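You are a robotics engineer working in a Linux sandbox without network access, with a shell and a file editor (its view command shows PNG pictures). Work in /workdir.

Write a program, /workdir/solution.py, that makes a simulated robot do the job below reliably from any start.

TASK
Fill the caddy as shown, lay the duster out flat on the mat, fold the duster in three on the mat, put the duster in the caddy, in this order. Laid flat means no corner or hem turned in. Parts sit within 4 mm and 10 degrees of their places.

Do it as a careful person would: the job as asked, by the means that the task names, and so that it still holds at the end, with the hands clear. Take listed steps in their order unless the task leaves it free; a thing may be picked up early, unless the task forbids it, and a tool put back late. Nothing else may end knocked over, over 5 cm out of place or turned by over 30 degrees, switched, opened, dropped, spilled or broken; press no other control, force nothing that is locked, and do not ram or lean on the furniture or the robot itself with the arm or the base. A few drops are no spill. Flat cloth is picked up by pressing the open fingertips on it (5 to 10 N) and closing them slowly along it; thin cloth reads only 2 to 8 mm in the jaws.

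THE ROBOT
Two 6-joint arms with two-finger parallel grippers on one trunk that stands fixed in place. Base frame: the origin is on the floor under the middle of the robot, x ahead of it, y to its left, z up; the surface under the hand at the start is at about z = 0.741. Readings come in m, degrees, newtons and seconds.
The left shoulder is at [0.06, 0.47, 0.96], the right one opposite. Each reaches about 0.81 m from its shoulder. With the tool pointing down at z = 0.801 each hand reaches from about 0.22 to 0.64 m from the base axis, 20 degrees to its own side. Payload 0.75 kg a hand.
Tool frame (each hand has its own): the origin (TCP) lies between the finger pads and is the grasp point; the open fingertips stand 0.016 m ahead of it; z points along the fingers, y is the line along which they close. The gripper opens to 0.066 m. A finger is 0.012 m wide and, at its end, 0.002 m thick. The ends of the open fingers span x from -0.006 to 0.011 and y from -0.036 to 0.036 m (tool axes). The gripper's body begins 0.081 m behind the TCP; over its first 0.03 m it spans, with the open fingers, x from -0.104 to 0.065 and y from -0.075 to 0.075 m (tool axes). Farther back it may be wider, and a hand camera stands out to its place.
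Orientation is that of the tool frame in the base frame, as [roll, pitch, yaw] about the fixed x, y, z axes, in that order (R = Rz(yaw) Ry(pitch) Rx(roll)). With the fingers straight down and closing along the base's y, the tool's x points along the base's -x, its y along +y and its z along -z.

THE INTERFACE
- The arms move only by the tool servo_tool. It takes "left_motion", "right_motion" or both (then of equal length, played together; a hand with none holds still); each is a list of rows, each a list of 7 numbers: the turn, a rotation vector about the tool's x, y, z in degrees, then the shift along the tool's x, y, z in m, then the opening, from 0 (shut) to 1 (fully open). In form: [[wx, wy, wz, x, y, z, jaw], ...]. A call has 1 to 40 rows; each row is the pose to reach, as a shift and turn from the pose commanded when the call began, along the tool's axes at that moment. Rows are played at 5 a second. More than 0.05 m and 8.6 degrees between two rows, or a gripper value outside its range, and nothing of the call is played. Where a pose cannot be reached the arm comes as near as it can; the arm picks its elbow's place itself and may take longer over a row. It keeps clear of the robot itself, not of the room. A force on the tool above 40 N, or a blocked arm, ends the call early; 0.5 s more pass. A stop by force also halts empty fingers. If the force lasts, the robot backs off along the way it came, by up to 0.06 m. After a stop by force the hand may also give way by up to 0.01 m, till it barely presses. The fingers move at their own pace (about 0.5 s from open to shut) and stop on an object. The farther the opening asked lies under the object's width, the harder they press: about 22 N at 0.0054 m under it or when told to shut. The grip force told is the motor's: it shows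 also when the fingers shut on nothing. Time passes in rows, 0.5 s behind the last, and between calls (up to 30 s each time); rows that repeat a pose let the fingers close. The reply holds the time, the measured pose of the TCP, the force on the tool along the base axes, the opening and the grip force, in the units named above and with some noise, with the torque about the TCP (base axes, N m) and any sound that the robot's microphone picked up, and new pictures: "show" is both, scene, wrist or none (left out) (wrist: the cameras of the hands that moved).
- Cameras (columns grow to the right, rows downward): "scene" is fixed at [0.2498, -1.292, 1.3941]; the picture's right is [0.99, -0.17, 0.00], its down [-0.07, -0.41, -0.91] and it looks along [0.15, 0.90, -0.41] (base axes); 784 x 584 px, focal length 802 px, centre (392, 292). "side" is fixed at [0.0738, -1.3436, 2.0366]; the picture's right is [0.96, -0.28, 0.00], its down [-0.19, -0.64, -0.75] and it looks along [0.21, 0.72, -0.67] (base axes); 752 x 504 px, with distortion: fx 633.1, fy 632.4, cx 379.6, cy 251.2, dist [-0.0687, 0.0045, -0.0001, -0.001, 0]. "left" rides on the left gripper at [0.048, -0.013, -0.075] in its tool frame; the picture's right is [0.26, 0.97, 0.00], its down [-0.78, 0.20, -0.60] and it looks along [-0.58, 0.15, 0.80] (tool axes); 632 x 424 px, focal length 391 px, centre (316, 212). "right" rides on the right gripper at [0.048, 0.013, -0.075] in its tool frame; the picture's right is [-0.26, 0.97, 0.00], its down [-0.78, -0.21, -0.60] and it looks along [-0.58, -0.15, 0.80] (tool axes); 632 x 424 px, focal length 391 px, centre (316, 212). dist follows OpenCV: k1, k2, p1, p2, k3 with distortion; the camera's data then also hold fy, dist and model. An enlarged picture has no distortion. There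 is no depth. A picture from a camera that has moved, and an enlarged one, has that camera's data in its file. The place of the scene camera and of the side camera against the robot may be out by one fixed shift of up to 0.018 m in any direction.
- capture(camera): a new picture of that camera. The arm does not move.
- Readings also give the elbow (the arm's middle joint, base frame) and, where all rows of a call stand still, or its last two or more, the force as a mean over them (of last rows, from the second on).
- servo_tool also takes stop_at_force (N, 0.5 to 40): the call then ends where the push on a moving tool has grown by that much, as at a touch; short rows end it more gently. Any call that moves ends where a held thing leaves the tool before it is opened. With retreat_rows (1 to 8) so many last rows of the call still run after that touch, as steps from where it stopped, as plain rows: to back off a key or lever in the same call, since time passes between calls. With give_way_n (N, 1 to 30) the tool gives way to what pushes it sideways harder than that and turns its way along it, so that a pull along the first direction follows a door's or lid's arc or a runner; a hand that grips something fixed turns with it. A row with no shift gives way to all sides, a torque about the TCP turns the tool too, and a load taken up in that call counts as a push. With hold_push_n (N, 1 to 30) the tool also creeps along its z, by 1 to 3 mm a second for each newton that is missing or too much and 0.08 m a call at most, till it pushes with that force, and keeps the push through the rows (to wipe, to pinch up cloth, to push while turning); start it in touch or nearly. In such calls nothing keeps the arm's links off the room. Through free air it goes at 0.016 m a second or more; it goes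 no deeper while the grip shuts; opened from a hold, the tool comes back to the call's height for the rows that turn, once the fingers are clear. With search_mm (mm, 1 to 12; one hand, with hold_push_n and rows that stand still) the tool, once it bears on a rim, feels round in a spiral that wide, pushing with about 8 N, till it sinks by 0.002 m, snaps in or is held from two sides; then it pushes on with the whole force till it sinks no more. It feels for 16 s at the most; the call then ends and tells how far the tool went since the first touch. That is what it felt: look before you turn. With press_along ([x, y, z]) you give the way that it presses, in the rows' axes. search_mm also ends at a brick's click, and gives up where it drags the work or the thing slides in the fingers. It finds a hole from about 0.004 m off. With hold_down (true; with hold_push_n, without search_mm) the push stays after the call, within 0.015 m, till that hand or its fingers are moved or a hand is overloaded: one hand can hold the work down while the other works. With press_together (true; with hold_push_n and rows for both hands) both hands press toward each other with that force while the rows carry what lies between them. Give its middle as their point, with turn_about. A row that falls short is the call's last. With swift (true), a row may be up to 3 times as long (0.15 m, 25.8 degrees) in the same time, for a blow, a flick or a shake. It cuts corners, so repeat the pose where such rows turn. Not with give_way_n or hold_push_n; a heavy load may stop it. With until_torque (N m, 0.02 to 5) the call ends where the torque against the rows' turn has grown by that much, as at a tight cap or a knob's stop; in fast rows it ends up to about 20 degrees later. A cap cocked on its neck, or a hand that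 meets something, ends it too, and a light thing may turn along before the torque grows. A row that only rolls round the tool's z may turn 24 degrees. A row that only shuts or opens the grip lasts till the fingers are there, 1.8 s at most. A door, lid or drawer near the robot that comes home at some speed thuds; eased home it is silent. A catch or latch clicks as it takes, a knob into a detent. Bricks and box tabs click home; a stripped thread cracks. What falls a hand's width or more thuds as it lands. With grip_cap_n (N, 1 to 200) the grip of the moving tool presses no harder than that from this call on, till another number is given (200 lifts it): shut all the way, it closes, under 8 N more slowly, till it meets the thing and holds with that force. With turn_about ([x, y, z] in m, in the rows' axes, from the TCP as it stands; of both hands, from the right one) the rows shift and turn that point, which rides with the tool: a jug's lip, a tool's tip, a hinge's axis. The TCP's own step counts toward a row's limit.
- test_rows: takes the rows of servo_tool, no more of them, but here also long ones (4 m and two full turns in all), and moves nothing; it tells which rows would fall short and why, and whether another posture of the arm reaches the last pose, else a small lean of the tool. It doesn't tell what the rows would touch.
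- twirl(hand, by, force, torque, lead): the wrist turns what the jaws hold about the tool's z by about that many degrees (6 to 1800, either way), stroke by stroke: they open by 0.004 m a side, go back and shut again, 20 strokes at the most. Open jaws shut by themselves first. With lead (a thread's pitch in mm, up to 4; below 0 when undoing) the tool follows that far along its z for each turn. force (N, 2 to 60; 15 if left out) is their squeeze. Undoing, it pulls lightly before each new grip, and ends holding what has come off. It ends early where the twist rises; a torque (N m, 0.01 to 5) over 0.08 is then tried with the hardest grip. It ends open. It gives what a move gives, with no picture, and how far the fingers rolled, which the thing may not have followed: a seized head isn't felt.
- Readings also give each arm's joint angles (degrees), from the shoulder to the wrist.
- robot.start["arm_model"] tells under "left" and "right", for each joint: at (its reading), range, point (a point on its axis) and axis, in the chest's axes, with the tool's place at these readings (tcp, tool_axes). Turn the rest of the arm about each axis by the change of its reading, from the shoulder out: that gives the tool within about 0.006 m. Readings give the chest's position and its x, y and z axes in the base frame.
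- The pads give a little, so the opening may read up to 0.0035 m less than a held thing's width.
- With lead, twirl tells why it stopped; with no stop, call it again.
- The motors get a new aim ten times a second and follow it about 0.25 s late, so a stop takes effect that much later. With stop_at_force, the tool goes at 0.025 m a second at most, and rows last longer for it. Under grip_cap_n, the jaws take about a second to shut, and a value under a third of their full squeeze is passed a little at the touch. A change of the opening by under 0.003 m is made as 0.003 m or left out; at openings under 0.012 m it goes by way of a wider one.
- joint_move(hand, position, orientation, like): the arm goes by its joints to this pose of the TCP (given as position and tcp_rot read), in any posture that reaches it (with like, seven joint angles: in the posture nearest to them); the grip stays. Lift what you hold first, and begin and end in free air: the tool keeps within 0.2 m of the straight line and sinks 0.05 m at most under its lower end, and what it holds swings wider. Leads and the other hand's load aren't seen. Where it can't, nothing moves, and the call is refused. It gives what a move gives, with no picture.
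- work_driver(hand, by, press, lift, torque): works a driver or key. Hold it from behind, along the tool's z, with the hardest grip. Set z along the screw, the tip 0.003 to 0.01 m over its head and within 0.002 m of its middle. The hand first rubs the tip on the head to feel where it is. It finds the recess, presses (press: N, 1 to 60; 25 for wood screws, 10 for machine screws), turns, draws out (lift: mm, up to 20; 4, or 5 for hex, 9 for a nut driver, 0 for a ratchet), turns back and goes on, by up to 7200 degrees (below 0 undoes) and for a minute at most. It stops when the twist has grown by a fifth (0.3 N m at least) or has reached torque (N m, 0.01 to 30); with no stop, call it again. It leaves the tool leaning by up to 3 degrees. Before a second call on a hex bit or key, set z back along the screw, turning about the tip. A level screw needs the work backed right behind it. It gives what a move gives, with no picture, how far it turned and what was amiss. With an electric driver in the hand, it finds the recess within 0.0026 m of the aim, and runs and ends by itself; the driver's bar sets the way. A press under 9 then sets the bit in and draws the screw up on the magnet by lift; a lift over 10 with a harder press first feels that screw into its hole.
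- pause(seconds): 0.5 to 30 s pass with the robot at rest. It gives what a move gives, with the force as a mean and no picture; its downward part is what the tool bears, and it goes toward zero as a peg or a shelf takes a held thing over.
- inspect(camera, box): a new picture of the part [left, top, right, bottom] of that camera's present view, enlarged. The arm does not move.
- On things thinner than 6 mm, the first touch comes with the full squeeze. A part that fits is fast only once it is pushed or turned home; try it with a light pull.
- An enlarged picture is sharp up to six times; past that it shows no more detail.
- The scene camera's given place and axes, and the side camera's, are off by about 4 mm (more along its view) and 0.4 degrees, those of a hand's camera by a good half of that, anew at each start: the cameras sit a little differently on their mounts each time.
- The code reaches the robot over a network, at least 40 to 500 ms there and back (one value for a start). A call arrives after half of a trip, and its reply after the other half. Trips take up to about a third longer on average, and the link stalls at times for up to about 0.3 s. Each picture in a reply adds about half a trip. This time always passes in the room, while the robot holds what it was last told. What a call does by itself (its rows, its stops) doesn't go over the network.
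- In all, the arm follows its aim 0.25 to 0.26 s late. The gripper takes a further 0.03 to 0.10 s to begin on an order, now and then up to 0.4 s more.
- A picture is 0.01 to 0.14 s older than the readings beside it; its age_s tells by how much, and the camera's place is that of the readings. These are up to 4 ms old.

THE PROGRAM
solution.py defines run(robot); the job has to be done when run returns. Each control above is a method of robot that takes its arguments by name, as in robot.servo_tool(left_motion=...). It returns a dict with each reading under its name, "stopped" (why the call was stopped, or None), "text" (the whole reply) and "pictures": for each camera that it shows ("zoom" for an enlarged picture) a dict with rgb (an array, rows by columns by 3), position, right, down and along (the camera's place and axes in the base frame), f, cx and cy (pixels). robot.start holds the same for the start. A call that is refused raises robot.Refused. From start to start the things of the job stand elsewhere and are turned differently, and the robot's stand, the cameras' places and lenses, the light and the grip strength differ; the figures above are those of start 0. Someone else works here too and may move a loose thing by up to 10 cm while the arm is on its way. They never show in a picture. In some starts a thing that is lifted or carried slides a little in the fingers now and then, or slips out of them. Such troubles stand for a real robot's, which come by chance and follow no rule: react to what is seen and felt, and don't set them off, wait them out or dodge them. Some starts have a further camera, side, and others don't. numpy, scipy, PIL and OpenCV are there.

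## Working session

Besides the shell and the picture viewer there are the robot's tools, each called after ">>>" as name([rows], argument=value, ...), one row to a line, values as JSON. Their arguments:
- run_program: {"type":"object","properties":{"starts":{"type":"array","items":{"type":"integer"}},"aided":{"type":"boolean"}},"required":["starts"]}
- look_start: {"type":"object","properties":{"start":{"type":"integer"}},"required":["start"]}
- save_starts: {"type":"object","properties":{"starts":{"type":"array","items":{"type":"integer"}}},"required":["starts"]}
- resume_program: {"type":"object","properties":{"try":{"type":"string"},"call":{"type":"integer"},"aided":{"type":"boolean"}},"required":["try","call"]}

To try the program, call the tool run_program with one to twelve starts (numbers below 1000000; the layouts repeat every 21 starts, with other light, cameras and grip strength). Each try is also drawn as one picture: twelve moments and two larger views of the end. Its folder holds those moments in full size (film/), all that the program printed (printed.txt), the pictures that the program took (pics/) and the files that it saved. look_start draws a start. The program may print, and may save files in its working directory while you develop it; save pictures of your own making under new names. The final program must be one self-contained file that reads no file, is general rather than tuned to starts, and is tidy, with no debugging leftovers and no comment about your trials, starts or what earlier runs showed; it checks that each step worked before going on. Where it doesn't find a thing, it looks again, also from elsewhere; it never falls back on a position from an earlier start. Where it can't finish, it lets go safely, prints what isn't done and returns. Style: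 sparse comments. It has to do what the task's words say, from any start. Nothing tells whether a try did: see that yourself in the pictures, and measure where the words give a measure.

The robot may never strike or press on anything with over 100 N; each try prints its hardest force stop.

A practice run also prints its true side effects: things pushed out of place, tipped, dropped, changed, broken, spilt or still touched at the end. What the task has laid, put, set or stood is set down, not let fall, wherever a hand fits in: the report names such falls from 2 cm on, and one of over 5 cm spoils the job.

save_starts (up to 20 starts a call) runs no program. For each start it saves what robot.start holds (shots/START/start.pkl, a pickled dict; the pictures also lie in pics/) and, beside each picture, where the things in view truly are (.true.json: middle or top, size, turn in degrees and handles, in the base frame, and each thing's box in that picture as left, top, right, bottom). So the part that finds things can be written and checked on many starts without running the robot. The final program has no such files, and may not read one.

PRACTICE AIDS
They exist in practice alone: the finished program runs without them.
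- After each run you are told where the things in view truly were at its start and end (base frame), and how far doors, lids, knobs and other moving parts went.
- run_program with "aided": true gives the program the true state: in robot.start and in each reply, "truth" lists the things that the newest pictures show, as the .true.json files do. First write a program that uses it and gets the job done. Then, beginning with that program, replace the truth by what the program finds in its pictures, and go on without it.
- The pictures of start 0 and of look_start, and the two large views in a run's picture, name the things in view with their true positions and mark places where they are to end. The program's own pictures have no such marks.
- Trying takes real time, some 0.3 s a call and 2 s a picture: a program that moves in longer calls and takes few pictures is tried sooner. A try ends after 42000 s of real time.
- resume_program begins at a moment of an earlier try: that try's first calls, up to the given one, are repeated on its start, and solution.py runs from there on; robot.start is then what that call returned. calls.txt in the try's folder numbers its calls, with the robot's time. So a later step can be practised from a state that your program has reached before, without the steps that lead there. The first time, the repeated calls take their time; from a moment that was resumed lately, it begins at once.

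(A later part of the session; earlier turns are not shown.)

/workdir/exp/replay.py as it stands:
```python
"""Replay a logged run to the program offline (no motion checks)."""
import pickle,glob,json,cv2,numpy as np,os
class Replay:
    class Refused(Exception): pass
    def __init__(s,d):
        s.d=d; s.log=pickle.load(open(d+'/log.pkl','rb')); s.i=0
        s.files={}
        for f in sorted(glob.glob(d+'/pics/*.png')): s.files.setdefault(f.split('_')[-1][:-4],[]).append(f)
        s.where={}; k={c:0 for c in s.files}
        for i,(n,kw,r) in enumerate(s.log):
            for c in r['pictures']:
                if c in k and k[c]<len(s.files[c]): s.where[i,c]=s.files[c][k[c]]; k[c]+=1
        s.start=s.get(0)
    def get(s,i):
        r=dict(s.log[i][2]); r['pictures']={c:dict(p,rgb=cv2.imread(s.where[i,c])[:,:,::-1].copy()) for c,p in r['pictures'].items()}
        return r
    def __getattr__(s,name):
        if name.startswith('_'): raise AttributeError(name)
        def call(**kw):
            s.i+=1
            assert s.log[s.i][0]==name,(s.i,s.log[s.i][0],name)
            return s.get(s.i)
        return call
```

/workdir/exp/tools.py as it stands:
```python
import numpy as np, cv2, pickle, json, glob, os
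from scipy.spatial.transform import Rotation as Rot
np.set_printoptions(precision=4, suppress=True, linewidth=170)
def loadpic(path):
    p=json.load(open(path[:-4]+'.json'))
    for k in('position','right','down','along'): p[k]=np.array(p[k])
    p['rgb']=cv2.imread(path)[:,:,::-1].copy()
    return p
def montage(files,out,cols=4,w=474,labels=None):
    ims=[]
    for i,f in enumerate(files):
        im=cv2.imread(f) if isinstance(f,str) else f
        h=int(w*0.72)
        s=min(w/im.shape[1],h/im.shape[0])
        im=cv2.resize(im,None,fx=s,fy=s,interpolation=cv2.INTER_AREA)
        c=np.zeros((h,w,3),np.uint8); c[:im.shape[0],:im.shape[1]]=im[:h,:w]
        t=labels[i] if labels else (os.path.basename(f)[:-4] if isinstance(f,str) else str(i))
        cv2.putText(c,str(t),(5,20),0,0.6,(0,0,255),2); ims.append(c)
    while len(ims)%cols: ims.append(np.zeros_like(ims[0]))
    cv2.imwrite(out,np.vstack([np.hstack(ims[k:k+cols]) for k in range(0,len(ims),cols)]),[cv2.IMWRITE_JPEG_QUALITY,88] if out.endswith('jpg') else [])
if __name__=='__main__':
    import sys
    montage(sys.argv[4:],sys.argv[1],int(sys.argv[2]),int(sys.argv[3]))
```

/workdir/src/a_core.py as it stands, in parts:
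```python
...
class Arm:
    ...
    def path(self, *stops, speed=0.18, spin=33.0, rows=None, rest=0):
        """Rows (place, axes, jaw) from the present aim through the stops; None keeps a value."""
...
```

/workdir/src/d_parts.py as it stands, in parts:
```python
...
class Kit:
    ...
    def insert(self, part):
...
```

```bash
cd /workdir && sed -n 1440,1930p solution.py
```

```text
class Outline:
    """The duster as it shows from above."""

    def __init__(self, sights, centre, half, z=CLOTH + 0.002, materials=("duster", "tan")):
        step = 0.001
        points = grid(centre, half, step, z)
        share = sum(sight.view.sample(sight.share(*materials) * sight.free, points) for sight in sights)
        free = sum(sight.view.sample(sight.free, points) for sight in sights)
        mask = ndimage.binary_fill_holes(largest(tidy(share > 0.4 * np.maximum(free, 1), 5, 3)))
        self.area = mask.sum() * step ** 2
        if self.area < 0.001:
            raise Mishap("the duster is not where it was")
        contour = max(cv2.findContours(np.uint8(mask), cv2.RETR_EXTERNAL, cv2.CHAIN_APPROX_NONE)[0], key=len)[:, 0]
        rim = ndimage.gaussian_filter1d(points[contour[:, 1], contour[:, 0], :2], 1.0, axis=0, mode="wrap")
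        way = np.r_[0, np.cumsum(np.linalg.norm(np.diff(rim, axis=0), axis=1))]
        self.rim = np.stack([np.interp(np.arange(0, way[-1], step), way, rim[:, k]) for k in (0, 1)], 1)
        free[[0, -1]] = free[:, [0, -1]] = 0
        self.true = values(ndimage.minimum_filter(free, 7), (self.rim - points[0, 0, :2])[:, ::-1] / step) > 0.5
        self.centre = points[mask][:, :2].mean(0)

    def corners(self, size=30):
        """The tips of the outline, each with the way in along its middle; one that curls up shows only on a larger scale."""
        sense, corners = np.sign(cv2.contourArea(np.float32(self.rim), True)), []
        for leg, widest in ((size, 112), (size + 28, 128), (size, 128)):
            before, after = (unit(np.roll(self.rim, k, 0) - self.rim) for k in (leg, -leg))
            convex = sense * (after[:, 0] * before[:, 1] - after[:, 1] * before[:, 0]) > 0
            angle = np.where(convex, np.degrees(np.arccos(np.clip((before * after).sum(1), -1, 1))), 180)
            tips = (angle == ndimage.minimum_filter1d(angle, 41, mode="wrap")) & (angle < widest)
            for i in np.flatnonzero(tips & ndimage.minimum_filter1d(self.true, 21, mode="wrap")):
                if all(norm(self.rim[i] - corner.tip) > 0.035 for corner in corners):
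                    corners.append(Corner(self.rim[i], unit(before[i] + after[i]), widest > 112))
        return corners

    def corners_toward(self, way):
        """The corners that point that way, the farthest and sharpest first."""
        corners = [corner for corner in self.corners() if corner.inward @ unit(way) < -0.3]
        return sorted(corners, key=lambda corner: 0.03 * corner.blunt - corner.tip @ unit(way))

    def corner_like(self, corner):
        """The corner that was seen from afar, or the outline's end there."""
        found = [other for other in self.corners(20) if norm(other.tip - corner.tip) < 0.03 and other.inward @ corner.inward > 0.6]
        if not found and corner.blunt:
            found = [corner._replace(tip=tip) for tip in self.rim[self.true & (np.linalg.norm(self.rim - corner.tip, axis=1) < 0.015)]]
        if not found:
            raise Mishap("the duster's corner is not where it was")
        other = min(found, key=lambda other: other.tip @ corner.inward)
        return other._replace(inward=unit(corner.inward + other.inward))

    def hem(self, way):
        """The near (-1) or far (1) tips on the left and on the right, if they can be the ends of one hem."""
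        pairs = product(self.corners_toward([way, 1])[:2], self.corners_toward([way, -1])[:2])
        return next(((left, right) for left, right in pairs if left.tip[1] > right.tip[1] + 0.15 and norm(left.tip - right.tip) < SIDE + 0.03), None)

    def box(self):
        """Middle, length, width and the way along the smallest rectangle round it."""
        centre, size, angle = cv2.minAreaRect(np.float32(self.rim))
        return np.array(centre), max(size), min(size), heading(angle + 90 * (size[1] > size[0]))

    def end(self, middle, along):
        """Where the outline begins on this line."""
        ahead, aside = ((self.rim - middle) @ planar(bearing(along))).T
        return middle + along * ahead[np.abs(aside) < 0.012].min(initial=0)

    def lack(self, way=0):
        """How far the outline stays from the corners of its box: of all, or of the near (-1) or far (1) ones."""
        middle, length, width, along = self.box()
        corners = slab((length / 2, width / 2), 0)[:, :2] @ planar(bearing(along)).T
        return max(np.linalg.norm(self.rim - middle - corner, axis=1).min() for corner in corners if way * corner[0] >= 0)

    def is_flat(self, share, slack):
        return self.area > share * SIDE ** 2 and self.lack() < slack

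    def is_strip(self):
        _, length, width, _ = self.box()
        return length > SIDE - 0.02 and 0.085 < width < 0.118 and self.area < 0.39 * SIDE ** 2 and self.lack() < 0.035


def with_tips_at(tip, R, jaw=None):
    return tip + 0.0053 * abs(R[2, 0]) * UP - R @ TIP, R, jaw


def tips_of(arm):
    p, R = arm.aim
    return p + R @ TIP - 0.0053 * abs(R[2, 0]) * UP


def posture(R):
    """The tool's facing, and its lean as a vector."""
    tilt = np.cross(-UP, R[:, 2])
    lean = np.arcsin(min(1, norm(tilt)))
    return bearing(-(turn(-unit(tilt) * lean) @ R)[:2, 0]), np.degrees(lean) * unit(R[:2, 2])


def leaning(facing, lean):
    return tool(facing, norm(lean), bearing(lean))


def level_tool(arm, spots, facing):
    """The tool with both fingertips level, leaning no more than it must to reach the spots."""
    lean = arm.lean_for([at(spot, z) for spot in spots for z in (CLOTH, CLOTH + 0.04)], facing)
    if lean is None:
        raise Mishap(f"the duster is out of the {arm.name} hand's reach")
    return tool(facing, lean)


def best_facing(arm, spot, wanted):
    """The facing next to the wanted one, either way round, with which the hand gets at the spot."""
    radial = arm.facing(spot)
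    wanted = radial + wrap(wanted - radial, 180)
    options = []
    for facing in np.linspace(wanted, radial, 7):
        lean = arm.lean_for([at(spot, CLOTH), at(spot, CLOTH + 0.04)], facing)
        if lean is not None:
            options.append((lean + 0.3 * abs(facing - wanted), facing))
    return min(options, default=(0, radial))[1]


class Duster:
    """Spreads the duster on the mat, folds it and lays it in the caddy."""

    def __init__(self, rig, kit):
        self.rig, self.kit, self.mat = rig, kit, kit.mat
        self.stage, self.insets, self.outward = "loose", {}, {}
        self.spreads = self.slides = self.nudges = self.tucks = self.setbacks = 0
        self.edge = self.mat[0] - MAT_HALF[0]
        self.near = max(min(self.edge + 0.032, 0.375), self.edge + 0.02)
        self.middle = np.array([self.near + SIDE / 2, max(0.0, self.mat[1] - 0.065)])
        self.patch = self.mat[:2] + [0.08, 0.3], np.array([0.16, 0.15])

    def see(self, centre, half):
        """The outline about this place, each hand within reach looking at its side of it."""
        arms = [arm for arm in self.rig.arms if centre[1] * arm.side > -0.18]
        shift = np.array([0, half[1] / 3 * (len(arms) - 1)])
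        outline = Outline(gaze(self.rig, {arm: (centre + arm.side * shift, half - shift) for arm in arms}), centre, (0.32, 0.32))
        return outline

    def find(self):
        """The outline, looked for where it is expected, then all over the bench, and again if it runs out of view."""
        for centre, half in [self.patch] + [(self.mat[:2] + [0, y], WIDE) for y in (0, 0.35, -0.33)]:
            with suppress(Mishap):
                outline = self.see(centre, half)
                for _ in range(2):
                    if outline.true.mean() < 0.8 or (outline.true.mean() < 0.97 and outline.centre[1] < self.middle[1] + 0.17):
                        outline = self.see(outline.centre, WIDE)
                return outline
        raise Failed("the duster was not found")

    def press(self, poses, force):
        """Bring the fingertips down on the cloth; returns the pushes that give this force."""
        rig = self.rig
        rig.play({arm: arm.path((p + 0.035 * UP, R, jaw), (p + 0.015 * UP,), speed=0.1) for arm, (p, R, jaw) in poses.items()})
        rig.settle(*poses, within=0.002, tries=2)
        push = dict.fromkeys(poses, force)
        for _ in range(3):
            rig.play({arm: arm.path((pose[0],), speed=0.05) for arm, pose in poses.items()}, push=push)
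            lack = {arm: force + 4 - arm.force[2] for arm in poses}
            if max(map(abs, lack.values())) < 3:
                break
            push = {arm: push[arm] + np.clip(lack[arm], -8, 8) for arm in poses}
        return push

    def pinch(self, poses, force=10, sweep=np.zeros(3)):
        """Press, shut and lift a little; returns the hands that came up empty."""
        rig, push = self.rig, self.press(poses, force)
        paths = {}
        for arm in poses:
            (p, R), jaws = arm.aim, np.linspace(arm.jaw, 0.24, int(arm.jaw / (0.08 if sweep.any() else 0.16)))[1:]
            drift = OPENING / 2 * (sweep - abs(R[2, 1]) * UP)
            paths[arm] = [(p + (arm.jaw - max(jaw, 0.1)) * drift, R, jaw) for jaw in np.r_[jaws, 0, 0]]
        rig.play(paths, push=push)
        for _ in range(2):
            if rig.stopped or not all(arm.squeeze > 2 and arm.gap < 0.014 for arm in poses):
                rig.play({arm: [arm.aim + (0.0,)] for arm in poses}, push=push)
        for _ in range(2):
            if rig.play({arm: arm.path((at(arm.aim[0], pose[0][2] + 0.012), None, 0.0), speed=0.03) for arm, pose in poses.items()}, touch=True):
                break
        return [arm for arm in poses if arm.gap < 0.0006]

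    def stand_back(self, *busy):
        for arm in self.rig.arms:
            if arm not in busy and norm(arm.aim[0] - park(arm)[0]) > 0.02:
                self.rig.move(arm, (at(arm.aim[0], max(arm.aim[0][2], 0.9)),), park(arm))

    def wipe(self, arm, spot, stroke, z, force, facing):
        """Press the fingertips on the cloth and slide it along."""
        R = level_tool(arm, [spot, spot + stroke], facing)
        p, _, _ = with_tips_at(at(spot, z), R)
        go(self.rig, arm, (at(p, 0.88), R, 0.0))
        push = self.press({arm: (p, R, 0.0)}, force)
        self.rig.play({arm: arm.path((p + at(stroke, 0),), speed=0.04)}, push=push)
        self.lift([arm], 0.08)

    def nudge(self, outline, arm, corner):
        """Slide the duster by its far side till the near corner lies well on the mat."""
        outer = outline.rim[(outline.rim @ [0.6, 0.8 * arm.side]).argmax()]
        spot = outer + 0.05 * unit(outline.centre - outer)
        stroke = np.clip(1.3 * (self.edge + 0.035 - corner.tip[0]), 0.03, 0.085) * heading(8 * arm.side)
        self.wipe(arm, spot, stroke, CLOTH - 0.001, 5, arm.facing(spot))

    def slide(self, outline):
        """Draw the flat duster toward its place by its leading side; returns False if no hand can."""
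        middle, _, _, along = outline.box()
        shift, swing = self.middle - middle, wrap(-bearing(along), 90)
        # It trails like a cart, so a hold to one side of its way turns it as well.
        aside = np.clip(swing / (1 - np.exp(-norm(shift) / 0.24)), -35, 35)
        lead = heading(bearing(shift) - aside)
        spot = outline.end(middle, -lead) - 0.024 * lead
        stroke = self.middle + planar(swing) @ (spot - middle) - spot
        reach = lambda arm, share: norm(spot + share * stroke - arm.shoulder[:2])
        ways = [(share, -reach(arm, 0), arm) for arm, share in product(self.rig.arms, np.linspace(0.3, 1, 15))
                if max(reach(arm, 0), reach(arm, share)) < 0.65]
        if not ways or not within(spot, self.mat, MAT_HALF - 0.008):
            return False
        share, _, arm = max(ways, key=lambda way: way[:2])
        self.wipe(arm, spot, share * stroke, CLOTH - 0.001, 5, arm.facing(spot + share * stroke * (reach(arm, share) > reach(arm, 0))))
        self.patch = middle + share * shift, np.array([0.16, 0.165])
        return True

    def take_corners(self, corners, first=BITE):
        """Each hand looks at its corner from close by and scoops it up along the diagonal."""
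        rig, corners = self.rig, dict(corners)
        self.insets, self.outward = {}, {arm: -corner.inward for arm, corner in corners.items()}

        def scoop(arm, bite):
            tip, inward, _ = corners[arm]
            spot = tip + (bite - SCOOP / 2) * inward
            R = level_tool(arm, [spot], best_facing(arm, spot, bearing(inward) + 90))
            return with_tips_at(at(spot, max(self.kit.floor(spot), MAT_TOP) + 0.001), R, SCOOP / OPENING)

        self.stand_back(*corners)
        for bite in (first, FULL_BITE, FULL_BITE, FULL_BITE):
            poses = {arm: scoop(arm, bite) for arm in corners}
            rig.play({arm: arm.path((p + R @ [0.035, 0, -0.085] + 0.02 * norm(R[:2, 2]) * UP, R, 1.0), rest=1) for arm, (p, R, _) in poses.items()})
            for arm, corner in corners.items():
                corners[arm] = Outline([Sight(rig.look(arm.name))], corner.tip, (0.09, 0.09)).corner_like(corner)
            # Each miss draws the corner outward; off the mat, the outer finger finds no ground.
            if self.insets and any(corner.tip[0] < self.edge - 0.005 for corner in corners.values()):
                break
            empty = self.pinch({arm: scoop(arm, bite) for arm in corners})
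            self.insets.update(dict.fromkeys(corners, bite / np.sqrt(2)))
            corners = {arm: corners[arm] for arm in empty}
            if not corners:
                return
            self.lift(empty, 0.02)
        raise Mishap("the duster's corner could not be picked up")

    def carry(self, ways, facings=None, step=0.022):
        """Lead the fingertips through these points, leaning outward where the reach calls for it."""
        ways = {arm: np.array([tips_of(arm)] + list(way)) for arm, way in ways.items()}
        legs = np.max([np.linalg.norm(np.diff(way, axis=0), axis=1) for way in ways.values()], 0)
        marks = np.r_[0, np.cumsum(np.maximum(np.ceil(legs / step), 1))]
        rows = np.arange(1, marks[-1] + 1)
        paths = {}
        for arm, way in ways.items():
            tips = np.stack([np.interp(rows, marks, way[:, k]) for k in range(3)], 1)
            facing, lean = posture(arm.aim[1])
            faces = facing + wrap((facings or {}).get(arm, facing) - facing) * rows / rows[-1]
            leans = np.outer(1 - rows / rows[-1], lean)
            outward = np.array([heading(arm.facing(tip)) for tip in tips])
            extra = np.array([self.extra_lean(arm, *row) for row in zip(tips, faces, leans, outward)])
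            extra = (extra - 4.0 * np.abs(rows[:, None] - rows)).max(1)
            paths[arm] = [with_tips_at(tip, leaning(*row), arm.jaw) for tip, *row in zip(tips, faces, leans + extra[:, None] * outward)]
        self.rig.play(paths)
        if self.rig.stopped or min(arm.gap for arm in ways) < 0.0005:
            raise Mishap("the duster slipped")

    @staticmethod
    def extra_lean(arm, tip, facing, lean, outward):
        for extra in range(80):
            total = lean + extra * outward
            R = leaning(facing, total)
            if arm.stretch(tip - R @ TIP, R) <= EASY_REACH + (FULL_REACH - EASY_REACH) * min(norm(total) / 38, 1) ** 2:
                return extra
        raise Mishap(f"the {arm.name} hand cannot take the duster that far")

    def lift(self, arms, rise):
        self.rig.play({arm: arm.path((arm.aim[0] + rise * UP - 0.04 * at(arm.aim[1][:2, 2], 0),), speed=0.12) for arm in arms})

    def put(self, slides, z=CLOTH, width=0.025, force=5, skim=0.025):
        """Set the pinches down, wipe them out as the fingers open, and skim on to lay the tips flat."""
        spots = {arm: with_tips_at(at(tips_of(arm), z), arm.aim[1])[0] for arm in slides}
        push = dict.fromkeys(slides, force)
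        self.rig.play({arm: arm.path((spot,), speed=0.06) for arm, spot in spots.items()}, push=push)
        self.rig.play({arm: [(spots[arm] + k / 6 * at(slide, 0), arm.aim[1], min(k / 3, 1) * width / OPENING) for k in range(1, 7)]
                       for arm, slide in slides.items()}, push=push)
        if skim:
            self.rig.play({arm: arm.path((spots[arm] + at(slide + skim * unit(slide), 0),), speed=0.05) for arm, slide in slides.items()}, touch=True)
        self.lift(slides, 0.06)

    def fetch(self, corner):
        """Draw the duster over to where both hands reach its near corners."""
        arm = self.rig.left
        self.take_corners({arm: corner})
        start, goal = tips_of(arm), at([0.41, self.middle[1] - 0.08], CLOTH + 0.012)
        self.carry({arm: [at([start[0] + 0.015, start[1] + 0.35 * (goal[1] - start[1])], goal[2]), goal]}, {arm: -55}, step=0.03)
        self.put({arm: 0.025 * heading(-125)})

    def trail(self, arm):
        """Let the duster hang from one hand, and lay it out across the mat."""
        tail, end = at(self.middle + [0.09, -0.03 * arm.side], 1.1), at(self.middle + [-0.12, 0.13 * arm.side], CLOTH + 0.012)
        self.carry({arm: [at(tips_of(arm), 1.0), tail, at(0.2 * tail + 0.8 * end, 0.82), end]}, {arm: 45 * arm.side}, step=0.025)
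        self.put({arm: 0.025 * unit([-1, arm.side])})

    def shake_out(self, outline):
        """Take whichever corner is best in reach, and trail the duster by it."""
        ways = [(norm(corner.tip - arm.shoulder[:2]) + 0.1 * corner.blunt + (self.kit.floor(corner.tip) > MAT_TOP), arm, corner)
                for corner in outline.corners() for arm in self.rig.arms]
        if not ways:
            raise Mishap("no corner of the duster shows")
        _, arm, corner = sorted(ways, key=lambda way: way[0])[self.setbacks // 3 % min(len(ways), 3)]
        self.take_corners({arm: corner})
        self.trail(arm)

    def hands(self, x, z, shift=0.0):
        return {arm: at([x + inset - INSET + arm.side * TWIST, self.middle[1] + shift + arm.side * (SIDE / 2 - inset - 0.002)], z)
                for arm, inset in self.insets.items()}

    def lead(self, *stops, **options):
        """Both hands, a duster's width apart, go through these pairs of x and z."""
        stops = [self.hands(*stop) for stop in stops]
        self.carry({arm: [stop[arm] for stop in stops] for arm in self.rig.arms}, **options)

    def square_on(self):
        """The facings for a hem that runs straight across; corners taken from the far side turn over."""
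        facings = {arm: posture(arm.aim[1])[0] - 90 * arm.side * (self.outward[arm][0] > 0) for arm in self.rig.arms}
        return {arm: facing + wrap(45 * arm.side - facing, 180) for arm, facing in facings.items()}

    def spread(self, corners):
        """Let the duster hang from two corners, then lay it down toward the robot."""
        self.take_corners(zip(self.rig.arms, corners))
        start, far, end = np.mean([tips_of(arm)[0] for arm in self.rig.arms]), min(self.near + 0.35, 0.69), self.near + INSET + 0.012
        self.lead((0.6 * start + 0.4 * far, 0.93), (far, CLOTH + 0.29), facings=self.square_on(), step=0.03)
        self.lead((far - 0.04, CLOTH + 0.245), (end + 0.08, CLOTH + 0.03), (end, CLOTH + 0.012), step=0.025)
        self.put({arm: 0.025 * unit([-1, arm.side]) for arm in self.rig.arms})

    def fold(self, corners):
        """Pleat the duster: the far third stays, the middle one is laid out over it, the near one back over that."""
        third, start, shift = SIDE / 3, 0.275, 0.010
        crease, top = start - INSET + 2 * third + 0.004, 2 * third - INSET
        self.take_corners(zip(self.rig.arms, corners), FULL_BITE)
        self.lead((start, CLOTH + 0.015), facings=self.square_on(), step=0.015)
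        self.lead((start + 0.35 * top, CLOTH + 0.5 * top), (crease - 0.01, CLOTH + top - 0.01, shift),
                  (crease + 0.03, CLOTH + top - 0.015, shift), step=0.02)
        self.lead((crease + third + 0.009, CLOTH + third - INSET + 0.008, shift), step=0.015)
        self.lead((crease + third - 0.03, CLOTH + third - INSET + 0.005, shift), (crease + INSET + 0.005, CLOTH + 0.02, shift), step=0.012)
        self.put({arm: 0.025 * unit([-1, arm.side]) for arm in self.rig.arms}, z=CLOTH + 0.002, force=3)

    def take_strip(self, outline):
        """Scoop up all three layers at the folded duster's end; returns the way along it."""
        rig, arm, width = self.rig, self.rig.right, 0.052
        middle, _, _, along = outline.box()
        along = along * np.sign(along @ (middle - arm.shoulder[:2]))
        facing = bearing(along) - 90

        def scoop(end):
            spot = end + (width / 2 - 0.005) * along
            R = turn(np.radians(5) * at(heading(facing), 0)) @ level_tool(arm, [spot], facing)
            return with_tips_at(at(spot, CLOTH - 0.001 + width / 2 * abs(R[2, 1])), R, width / OPENING)

        end, self.outward = outline.end(middle, along), {arm: -along}
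        p, R, _ = scoop(end)
        go(rig, arm, (p + R @ [0.035, 0, -0.085], R, 1.0), rest=1)
        close = Outline([Sight(rig.look(arm.name))], end + 0.02 * along, (0.09, 0.09))
        if norm(close.end(middle, along) - end) > 0.015 or abs((close.centre - middle) @ planar(90) @ along) > 0.025:
            raise Mishap("the folded duster is not where it was")
        if self.pinch({arm: scoop(close.end(middle, along))}, 12, 0.7 * at(along, 0)):
            raise Mishap("the folded duster could not be picked up")
        return along

    def stow(self, outline):
        """Let the folded duster hang from one end, and lay it along the tray."""
        arm = self.rig.right
        self.kit.find_caddy()
        along = self.take_strip(outline)
        start, way = tips_of(arm)[:2], self.kit.caddy[3]
        over = lambda x, z: placed(np.array([x, -0.006, TRAY_FLOOR - CADDY_TOP + z]), self.kit.tray)
        self.carry({arm: [at(start + 0.015 * along, 0.80)]}, step=0.025)
        self.carry({arm: [at(start + 0.04 * along - [0.03, 0], 1.0), at(start - [0.06, 0], 1.11)]}, step=0.025)
        self.carry({arm: [over(-0.02, 0.365), over(0.16, 0.31)]}, {arm: way - 90}, step=0.015)
        self.carry({arm: [over(0.145, 0.265), over(-0.085, 0.04), over(-0.108, 0.02)]}, step=0.015)
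        self.put({arm: -0.018 * heading(way)}, z=TRAY_FLOOR + 0.005, force=3, skim=0)

    def tuck(self, slack):
        """Look into the tray and draw in what hangs over its rim; returns the stage that the duster was found at."""
        arm, sights = self.rig.right, next(self.kit.caddy_views(), None)
        if not sights:
            raise Mishap("the caddy does not show")
        tray, axes = self.kit.tray[:2], planar(self.kit.caddy[3])
        try:
            outline = Outline(self.kit.hide_seated(sights), tray, (0.3, 0.25), CADDY_TOP + 0.002, ("duster",))
        except Mishap:
            return "loose"
        local = (outline.rim - tray) @ axes
        beyond = np.abs(local) - TRAY_HALF
        i, axis = np.unravel_index(beyond.argmax(), beyond.shape)
        if not slack < beyond[i, axis] < 0.07:
            return "done" if beyond[i, axis] <= slack else "loose"
        spot = tray + axes @ np.clip(local[i], 0.025 - TRAY_HALF, TRAY_HALF - 0.025)
        stroke = -min(beyond[i, axis] + 0.008, 0.05) * np.sign(local[i, axis]) * axes[:, axis]
        self.wipe(arm, spot, stroke, TRAY_FLOOR + 0.006, 3, best_facing(arm, spot, self.kit.caddy[3]))
        return "stowed"

    def release(self):
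        """Lay down what the hands still hold, and raise them open."""
        holding = [arm for arm in self.rig.arms if arm.jaw == 0 and arm.gap > 0.0005]
        if len(holding) == 1 and tips_of(holding[0])[2] > 0.82:
            self.stand_back(*holding)
            self.trail(holding[0])
        elif holding:
            self.carry({arm: [at(tips_of(arm), self.kit.floor(tips_of(arm)) + 0.014)] for arm in holding})
            if all(self.kit.floor(tips_of(arm)) <= MAT_TOP for arm in holding):
                self.put({arm: 0.025 * self.outward[arm] for arm in holding})
        self.rig.play({arm: arm.path((None, None, 1.0), (at(arm.aim[0], max(arm.aim[0][2], 0.86)),)) for arm in self.rig.arms})

    def step(self):
        """Do what the duster's looks call for, so that a spoilt step is done again."""
        if self.stage == "stowed":
            self.tucks += 1
            self.stage = self.tuck(0.003 + 0.002 * self.tucks)
            return
        outline = self.find()
        middle, _, _, along = outline.box()
        near, far, leads = outline.hem(-1), outline.hem(1), outline.corners_toward([-0.7, -1])
        self.patch = outline.centre, WIDE
        if self.stage == "folded" and outline.is_strip():
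            self.stow(outline)
            self.stage, self.tucks = "stowed", 0
            return
        self.stage, share = "loose", outline.area / SIDE ** 2
        stuck = self.setbacks % 3 == 2 and (share < 0.7 or self.setbacks > 6)
        short = [(arm, corner) for arm, corner in zip(self.rig.arms, near or ()) if corner.tip[0] < self.edge + 0.004]
        if short and self.nudges < 2 and (share > 0.9 or self.setbacks):
            self.nudges += 1
            return self.nudge(outline, *min(short, key=lambda pair: pair[1].tip[0]))
        self.nudges, ease = 0, max(self.spreads - 1, 0)
        in_place = norm(middle - self.middle) < 0.035 and all(within(point, self.mat, MAT_HALF) for point in outline.rim[::5])
        if in_place and near and abs(wrap(bearing(along), 90)) < 8 and outline.is_flat(0.948 - 0.007 * ease, 0.0185 + 0.003 * ease):
            self.stage = "flat"
            self.fold(near)
            self.stage, self.patch = "folded", (np.array([0.49, self.middle[1]]), np.array([0.08, 0.165]))
        elif not in_place and outline.is_flat(0.92, 0.03) and self.slides < 5 and self.slide(outline):
            self.slides += 1
        elif outline.centre[1] > self.middle[1] + 0.17 and leads and not stuck:
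            self.fetch(leads[0])
            self.patch = self.middle + [0.01, 0.05], np.array([0.17, 0.19])
        elif (near or far) and not stuck:
            # A near corner that is turned in falls out when the duster hangs from the far ones.
            self.spread(far if far and (not near or (self.spreads and outline.lack(-1) > outline.lack(1) + 0.008)) else near)
            self.patch, self.spreads = (self.middle, np.array([0.16, 0.165])), min(self.spreads + 1, 4)
            self.setbacks += share < 0.6
        else:
            self.shake_out(outline)
            self.patch = self.middle, WIDE
            self.setbacks += 1

    def finish(self):
        upset = False
        for _ in range(24):
            try:
                if upset:
                    self.release()
                upset = False
                self.step()
            except Mishap as mishap:
                print(mishap)
                upset, self.setbacks = True, self.setbacks + 1
            if self.stage == "done":
                return
        raise Failed("the duster could not be brought further")


def run(robot):
    rig, kit, duster = Rig(robot), None, None
    try:
        kit = Kit(rig, *survey_bench(rig))
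        for part in PARTS:
            kit.fit_in(part)
        duster = Duster(rig, kit)
        duster.finish()
        print("done")
    except Failed as failure:
        steps = ["fill the caddy", "lay the duster flat", "fold the duster", "put the duster in the caddy"]
        done = {"loose": 1, "flat": 2}.get(duster.stage, 3) if duster else 0
        print(f"{failure}; not done: {', '.join(steps[done:])}")
        if kit:
            with suppress(Failed):
                (duster or kit).release()
    with suppress(Failed):
        rig.play({arm: arm.path(park(arm)[:2]) for arm in rig.arms})
```

```bash
cd /workdir && cat exp/pics.py exp/zm.py; tail -5 runs/031_start169/calls.txt | cut -c1-200; ls runs/031_start169/pics | tail -5; python -c "
from PIL import Image
print(Image.open('runs/031_start169/film.png').size)"
```

```text
"""pics.py out cols width crop(l,t,r,b|-) run:callidx[:cam] ..."""
import sys; sys.path.insert(0,'/workdir/exp')
from replay import *; from tools import montage
R={}; ims=[]; lab=[]
for a in sys.argv[5:]:
    run,idx=a.split(':'); r=R.get(run) or R.setdefault(run,Replay('runs/'+run.replace('_','_start')))
    for i in idx.split(','):
        f=[v for k,v in r.where.items() if k[0]==int(i)][0]; im=cv2.imread(f)
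        if sys.argv[4]!='-': l,t,rr,b=map(int,sys.argv[4].split(',')); im=im[t:b,l:rr]
        ims.append(im); lab.append(f'{run}:{i}')
montage(ims,sys.argv[1],int(sys.argv[2]),int(sys.argv[3]),lab)
import sys,glob,cv2; sys.path.insert(0,'/workdir/exp')
from tools import montage
fs=[f for r in sys.argv[3:] for f in sorted(glob.glob(f'/workdir/runs/{r.replace("_","_start")}/pics/*zoom.png'))]
montage([cv2.imread(f) for f in fs],'/tmp/m.png',int(sys.argv[1]),int(sys.argv[2]),[f.split('/')[-3][9:]+':'+f.split('/')[-1][:3] for f in fs])
342 510.1 s servo_tool
343 511.4 s servo_tool
344 516.4 s servo_tool
345 516.6 s capture
346 519.5 s servo_tool
383_zoom.png
385_zoom.json
385_zoom.png
390_right.json
390_right.png
(1280, 1000)
```

View /workdir/runs/031_start169/film.png

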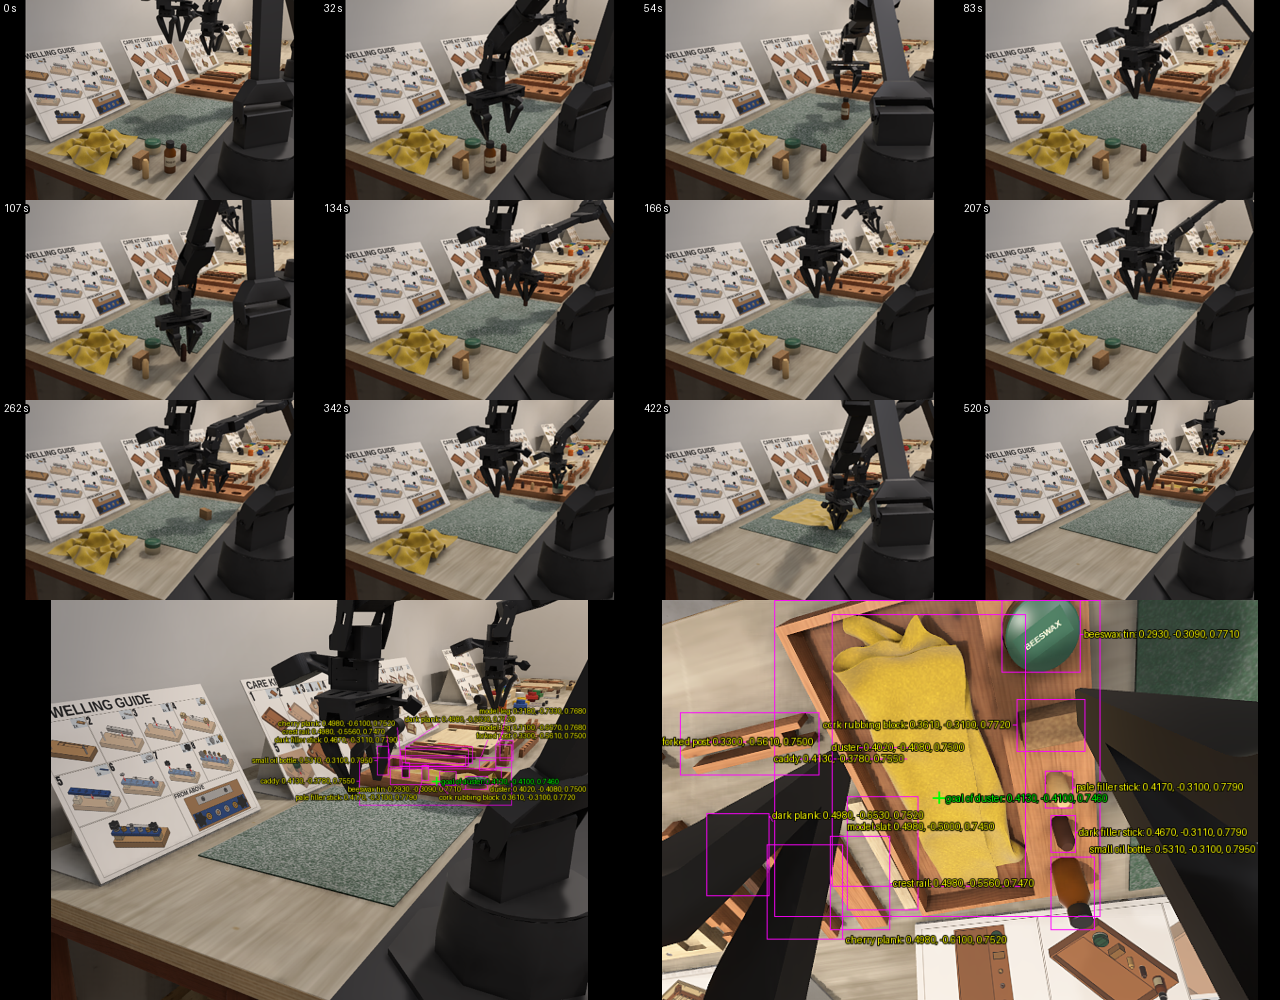

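```bash
cd /workdir && python exp/zm.py 6 260 031_168 031_169 031_172 031_180 031_186 031_187 031_179 031_182 && python -c "
from PIL import Image
print(Image.open('/tmp/m.png').size)"
```

```text
(1560, 748)
```

View /tmp/m.png

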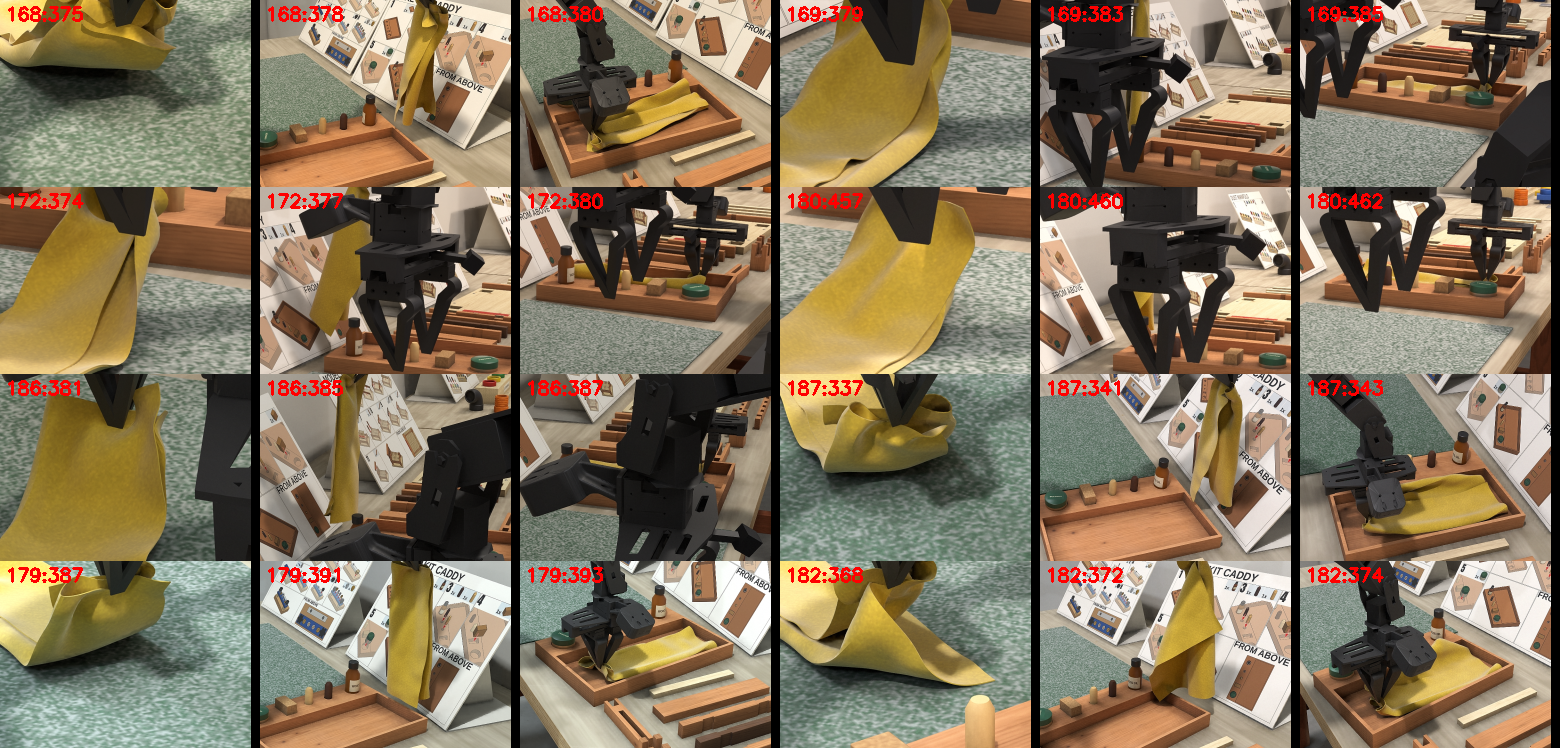

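```bash
cd /workdir && cat > exp/ends.py <<'E'
"""ends.py RUN cols width : last picture of each try"""
import sys,glob,cv2; sys.path.insert(0,'/workdir/exp')
from tools import montage
ims=[];lab=[]
for d in sorted(glob.glob(f'/workdir/runs/{sys.argv[1]}_start*')):
    ims.append(cv2.imread(sorted(glob.glob(d+'/pics/*_right.png'))[-1])); lab.append(d.split('start')[1])
montage(ims,'/tmp/m.png',int(sys.argv[2]),int(sys.argv[3]),lab)
E
python exp/ends.py 031 4 400; python exp/pics.py /tmp/m2.png 4 400 - 031_169:303,304 031_180:378,379 031_186:306,307 031_179:309,310 031_187:264,265 031_182:285,286
```

```text
(no output)
```

View /tmp/m.png

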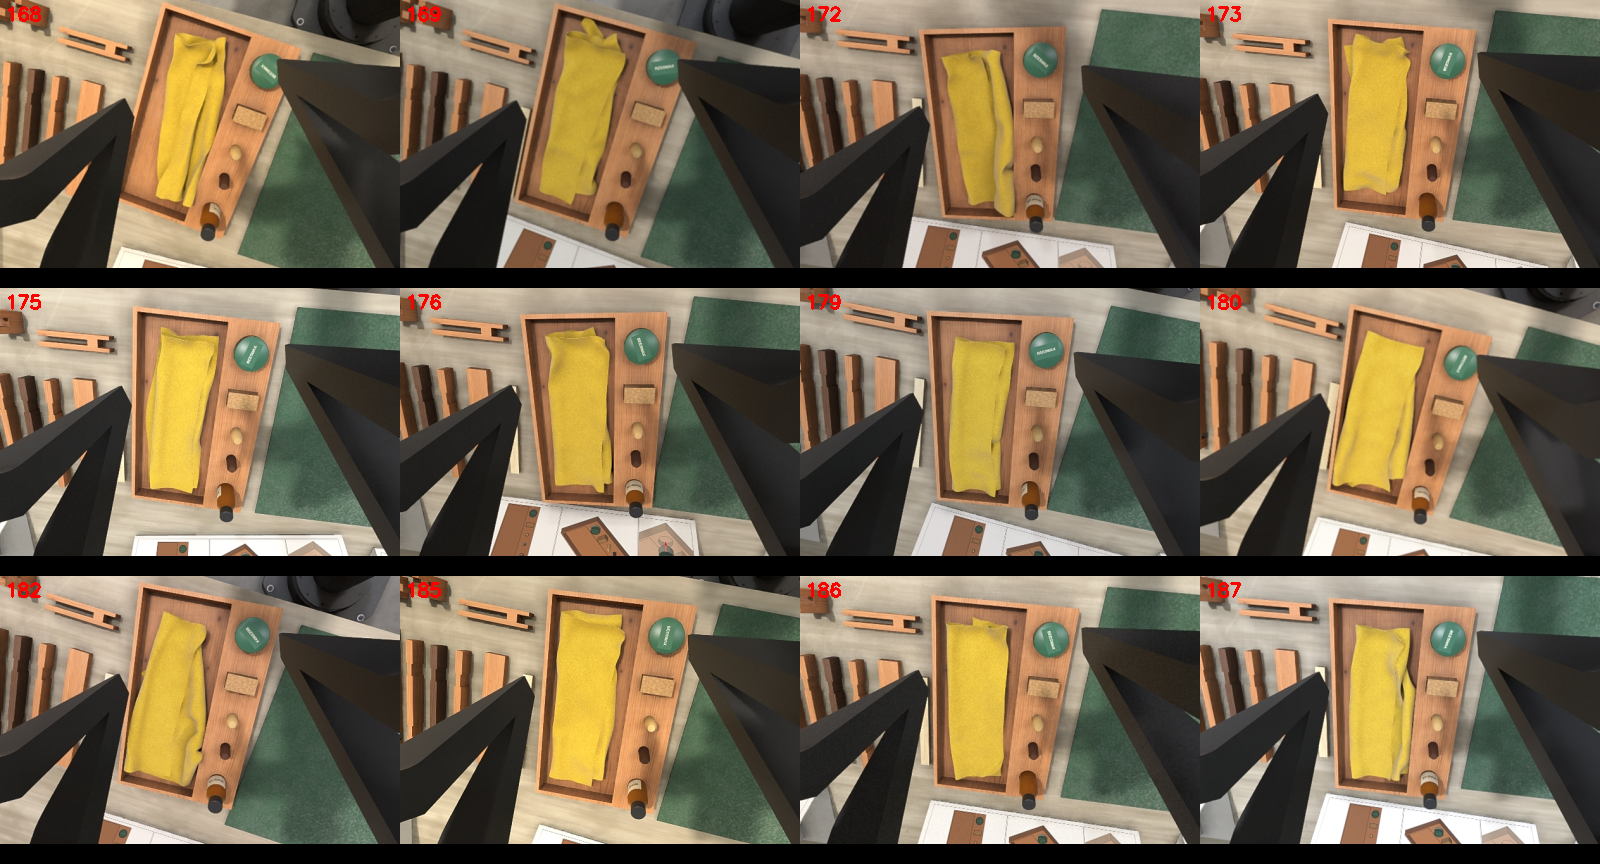

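View /tmp/m2.png

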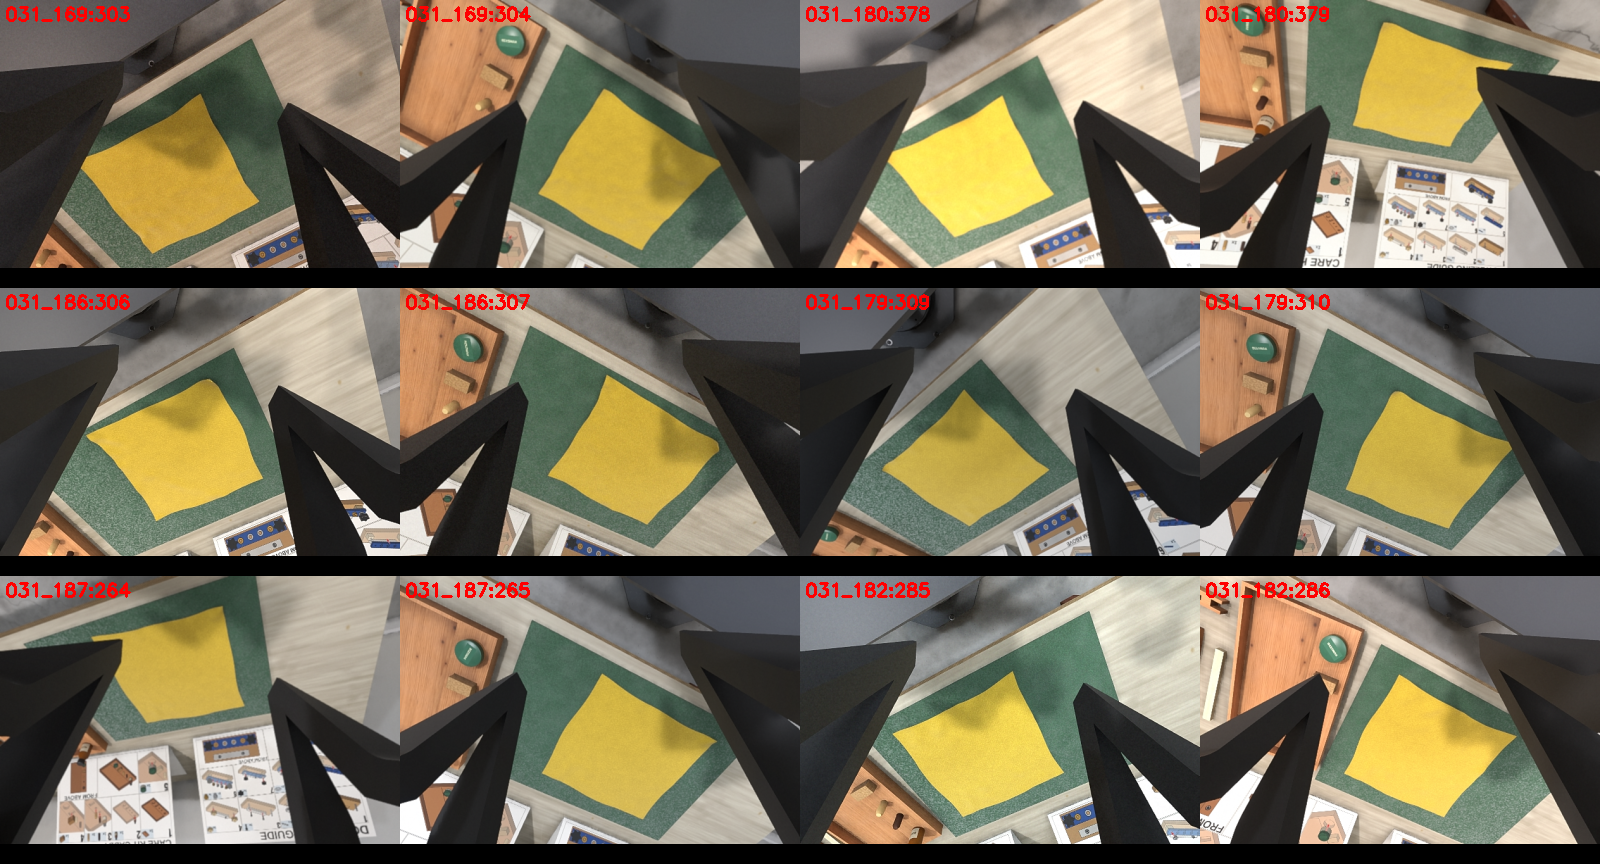

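```bash
cd /workdir && cp -r src src_bak_031 && grep -n "def see" -A12 src/e_cloth.py | cut -c1-220; cat src/f_run.py; grep -n "_ in\|, _\b" solution.py | wc -l; python -m pyflakes solution.py 2>&1 | head; awk 'length>150' solution.py | wc -l
```

```text
139:    def see(self, centre, half):
140-        """The outline about this place, each hand within reach looking at its side of it."""
141-        arms = [arm for arm in self.rig.arms if centre[1] * arm.side > -0.18]
142-        shift = np.array([0, half[1] / 3 * (len(arms) - 1)])
143-        outline = Outline(gaze(self.rig, {arm: (centre + arm.side * shift, half - shift) for arm in arms}), centre, (0.32, 0.32))
144-        say('see', round(outline.area / SIDE ** 2, 3), outline.true.mean().round(2), np.array(outline.box()[1:3]), round(outline.lack(-1) * 1e3), round(outline.lack(1) * 1e3), [c[0].round(3) for c in outline.corners(
145-        return outline
146-
147-    def find(self):
148-        """The outline, looked for where it is expected, then all over the bench, and again if it runs out of view."""
149-        for centre, half in [self.patch] + [(self.mat[:2] + [0, y], WIDE) for y in (0, 0.35, -0.33)]:
150-            with suppress(Mishap):
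151-                outline = self.see(centre, half)
def run(robot):
    rig, kit, duster = Rig(robot), None, None
    try:
        kit = Kit(rig, *survey_bench(rig))
        dump((rig, kit), 'survey')  #D
        for part in PARTS:
            kit.fit_in(part)
        dump((rig, kit), 'filled')  #D
        duster = Duster(rig, kit)
        duster.finish()
        print("done")
    except Failed as failure:
        steps = ["fill the caddy", "lay the duster flat", "fold the duster", "put the duster in the caddy"]
        done = {"loose": 1, "flat": 2}.get(duster.stage, 3) if duster else 0
        print(f"{failure}; not done: {', '.join(steps[done:])}")
        say('FAILED', failure)  #D
        if kit:
            with suppress(Failed):
                (duster or kit).release()
    with suppress(Failed):
        rig.play({arm: arm.path(park(arm)[:2]) for arm in rig.arms})
28
python3.13: No module named pyflakes
1
```

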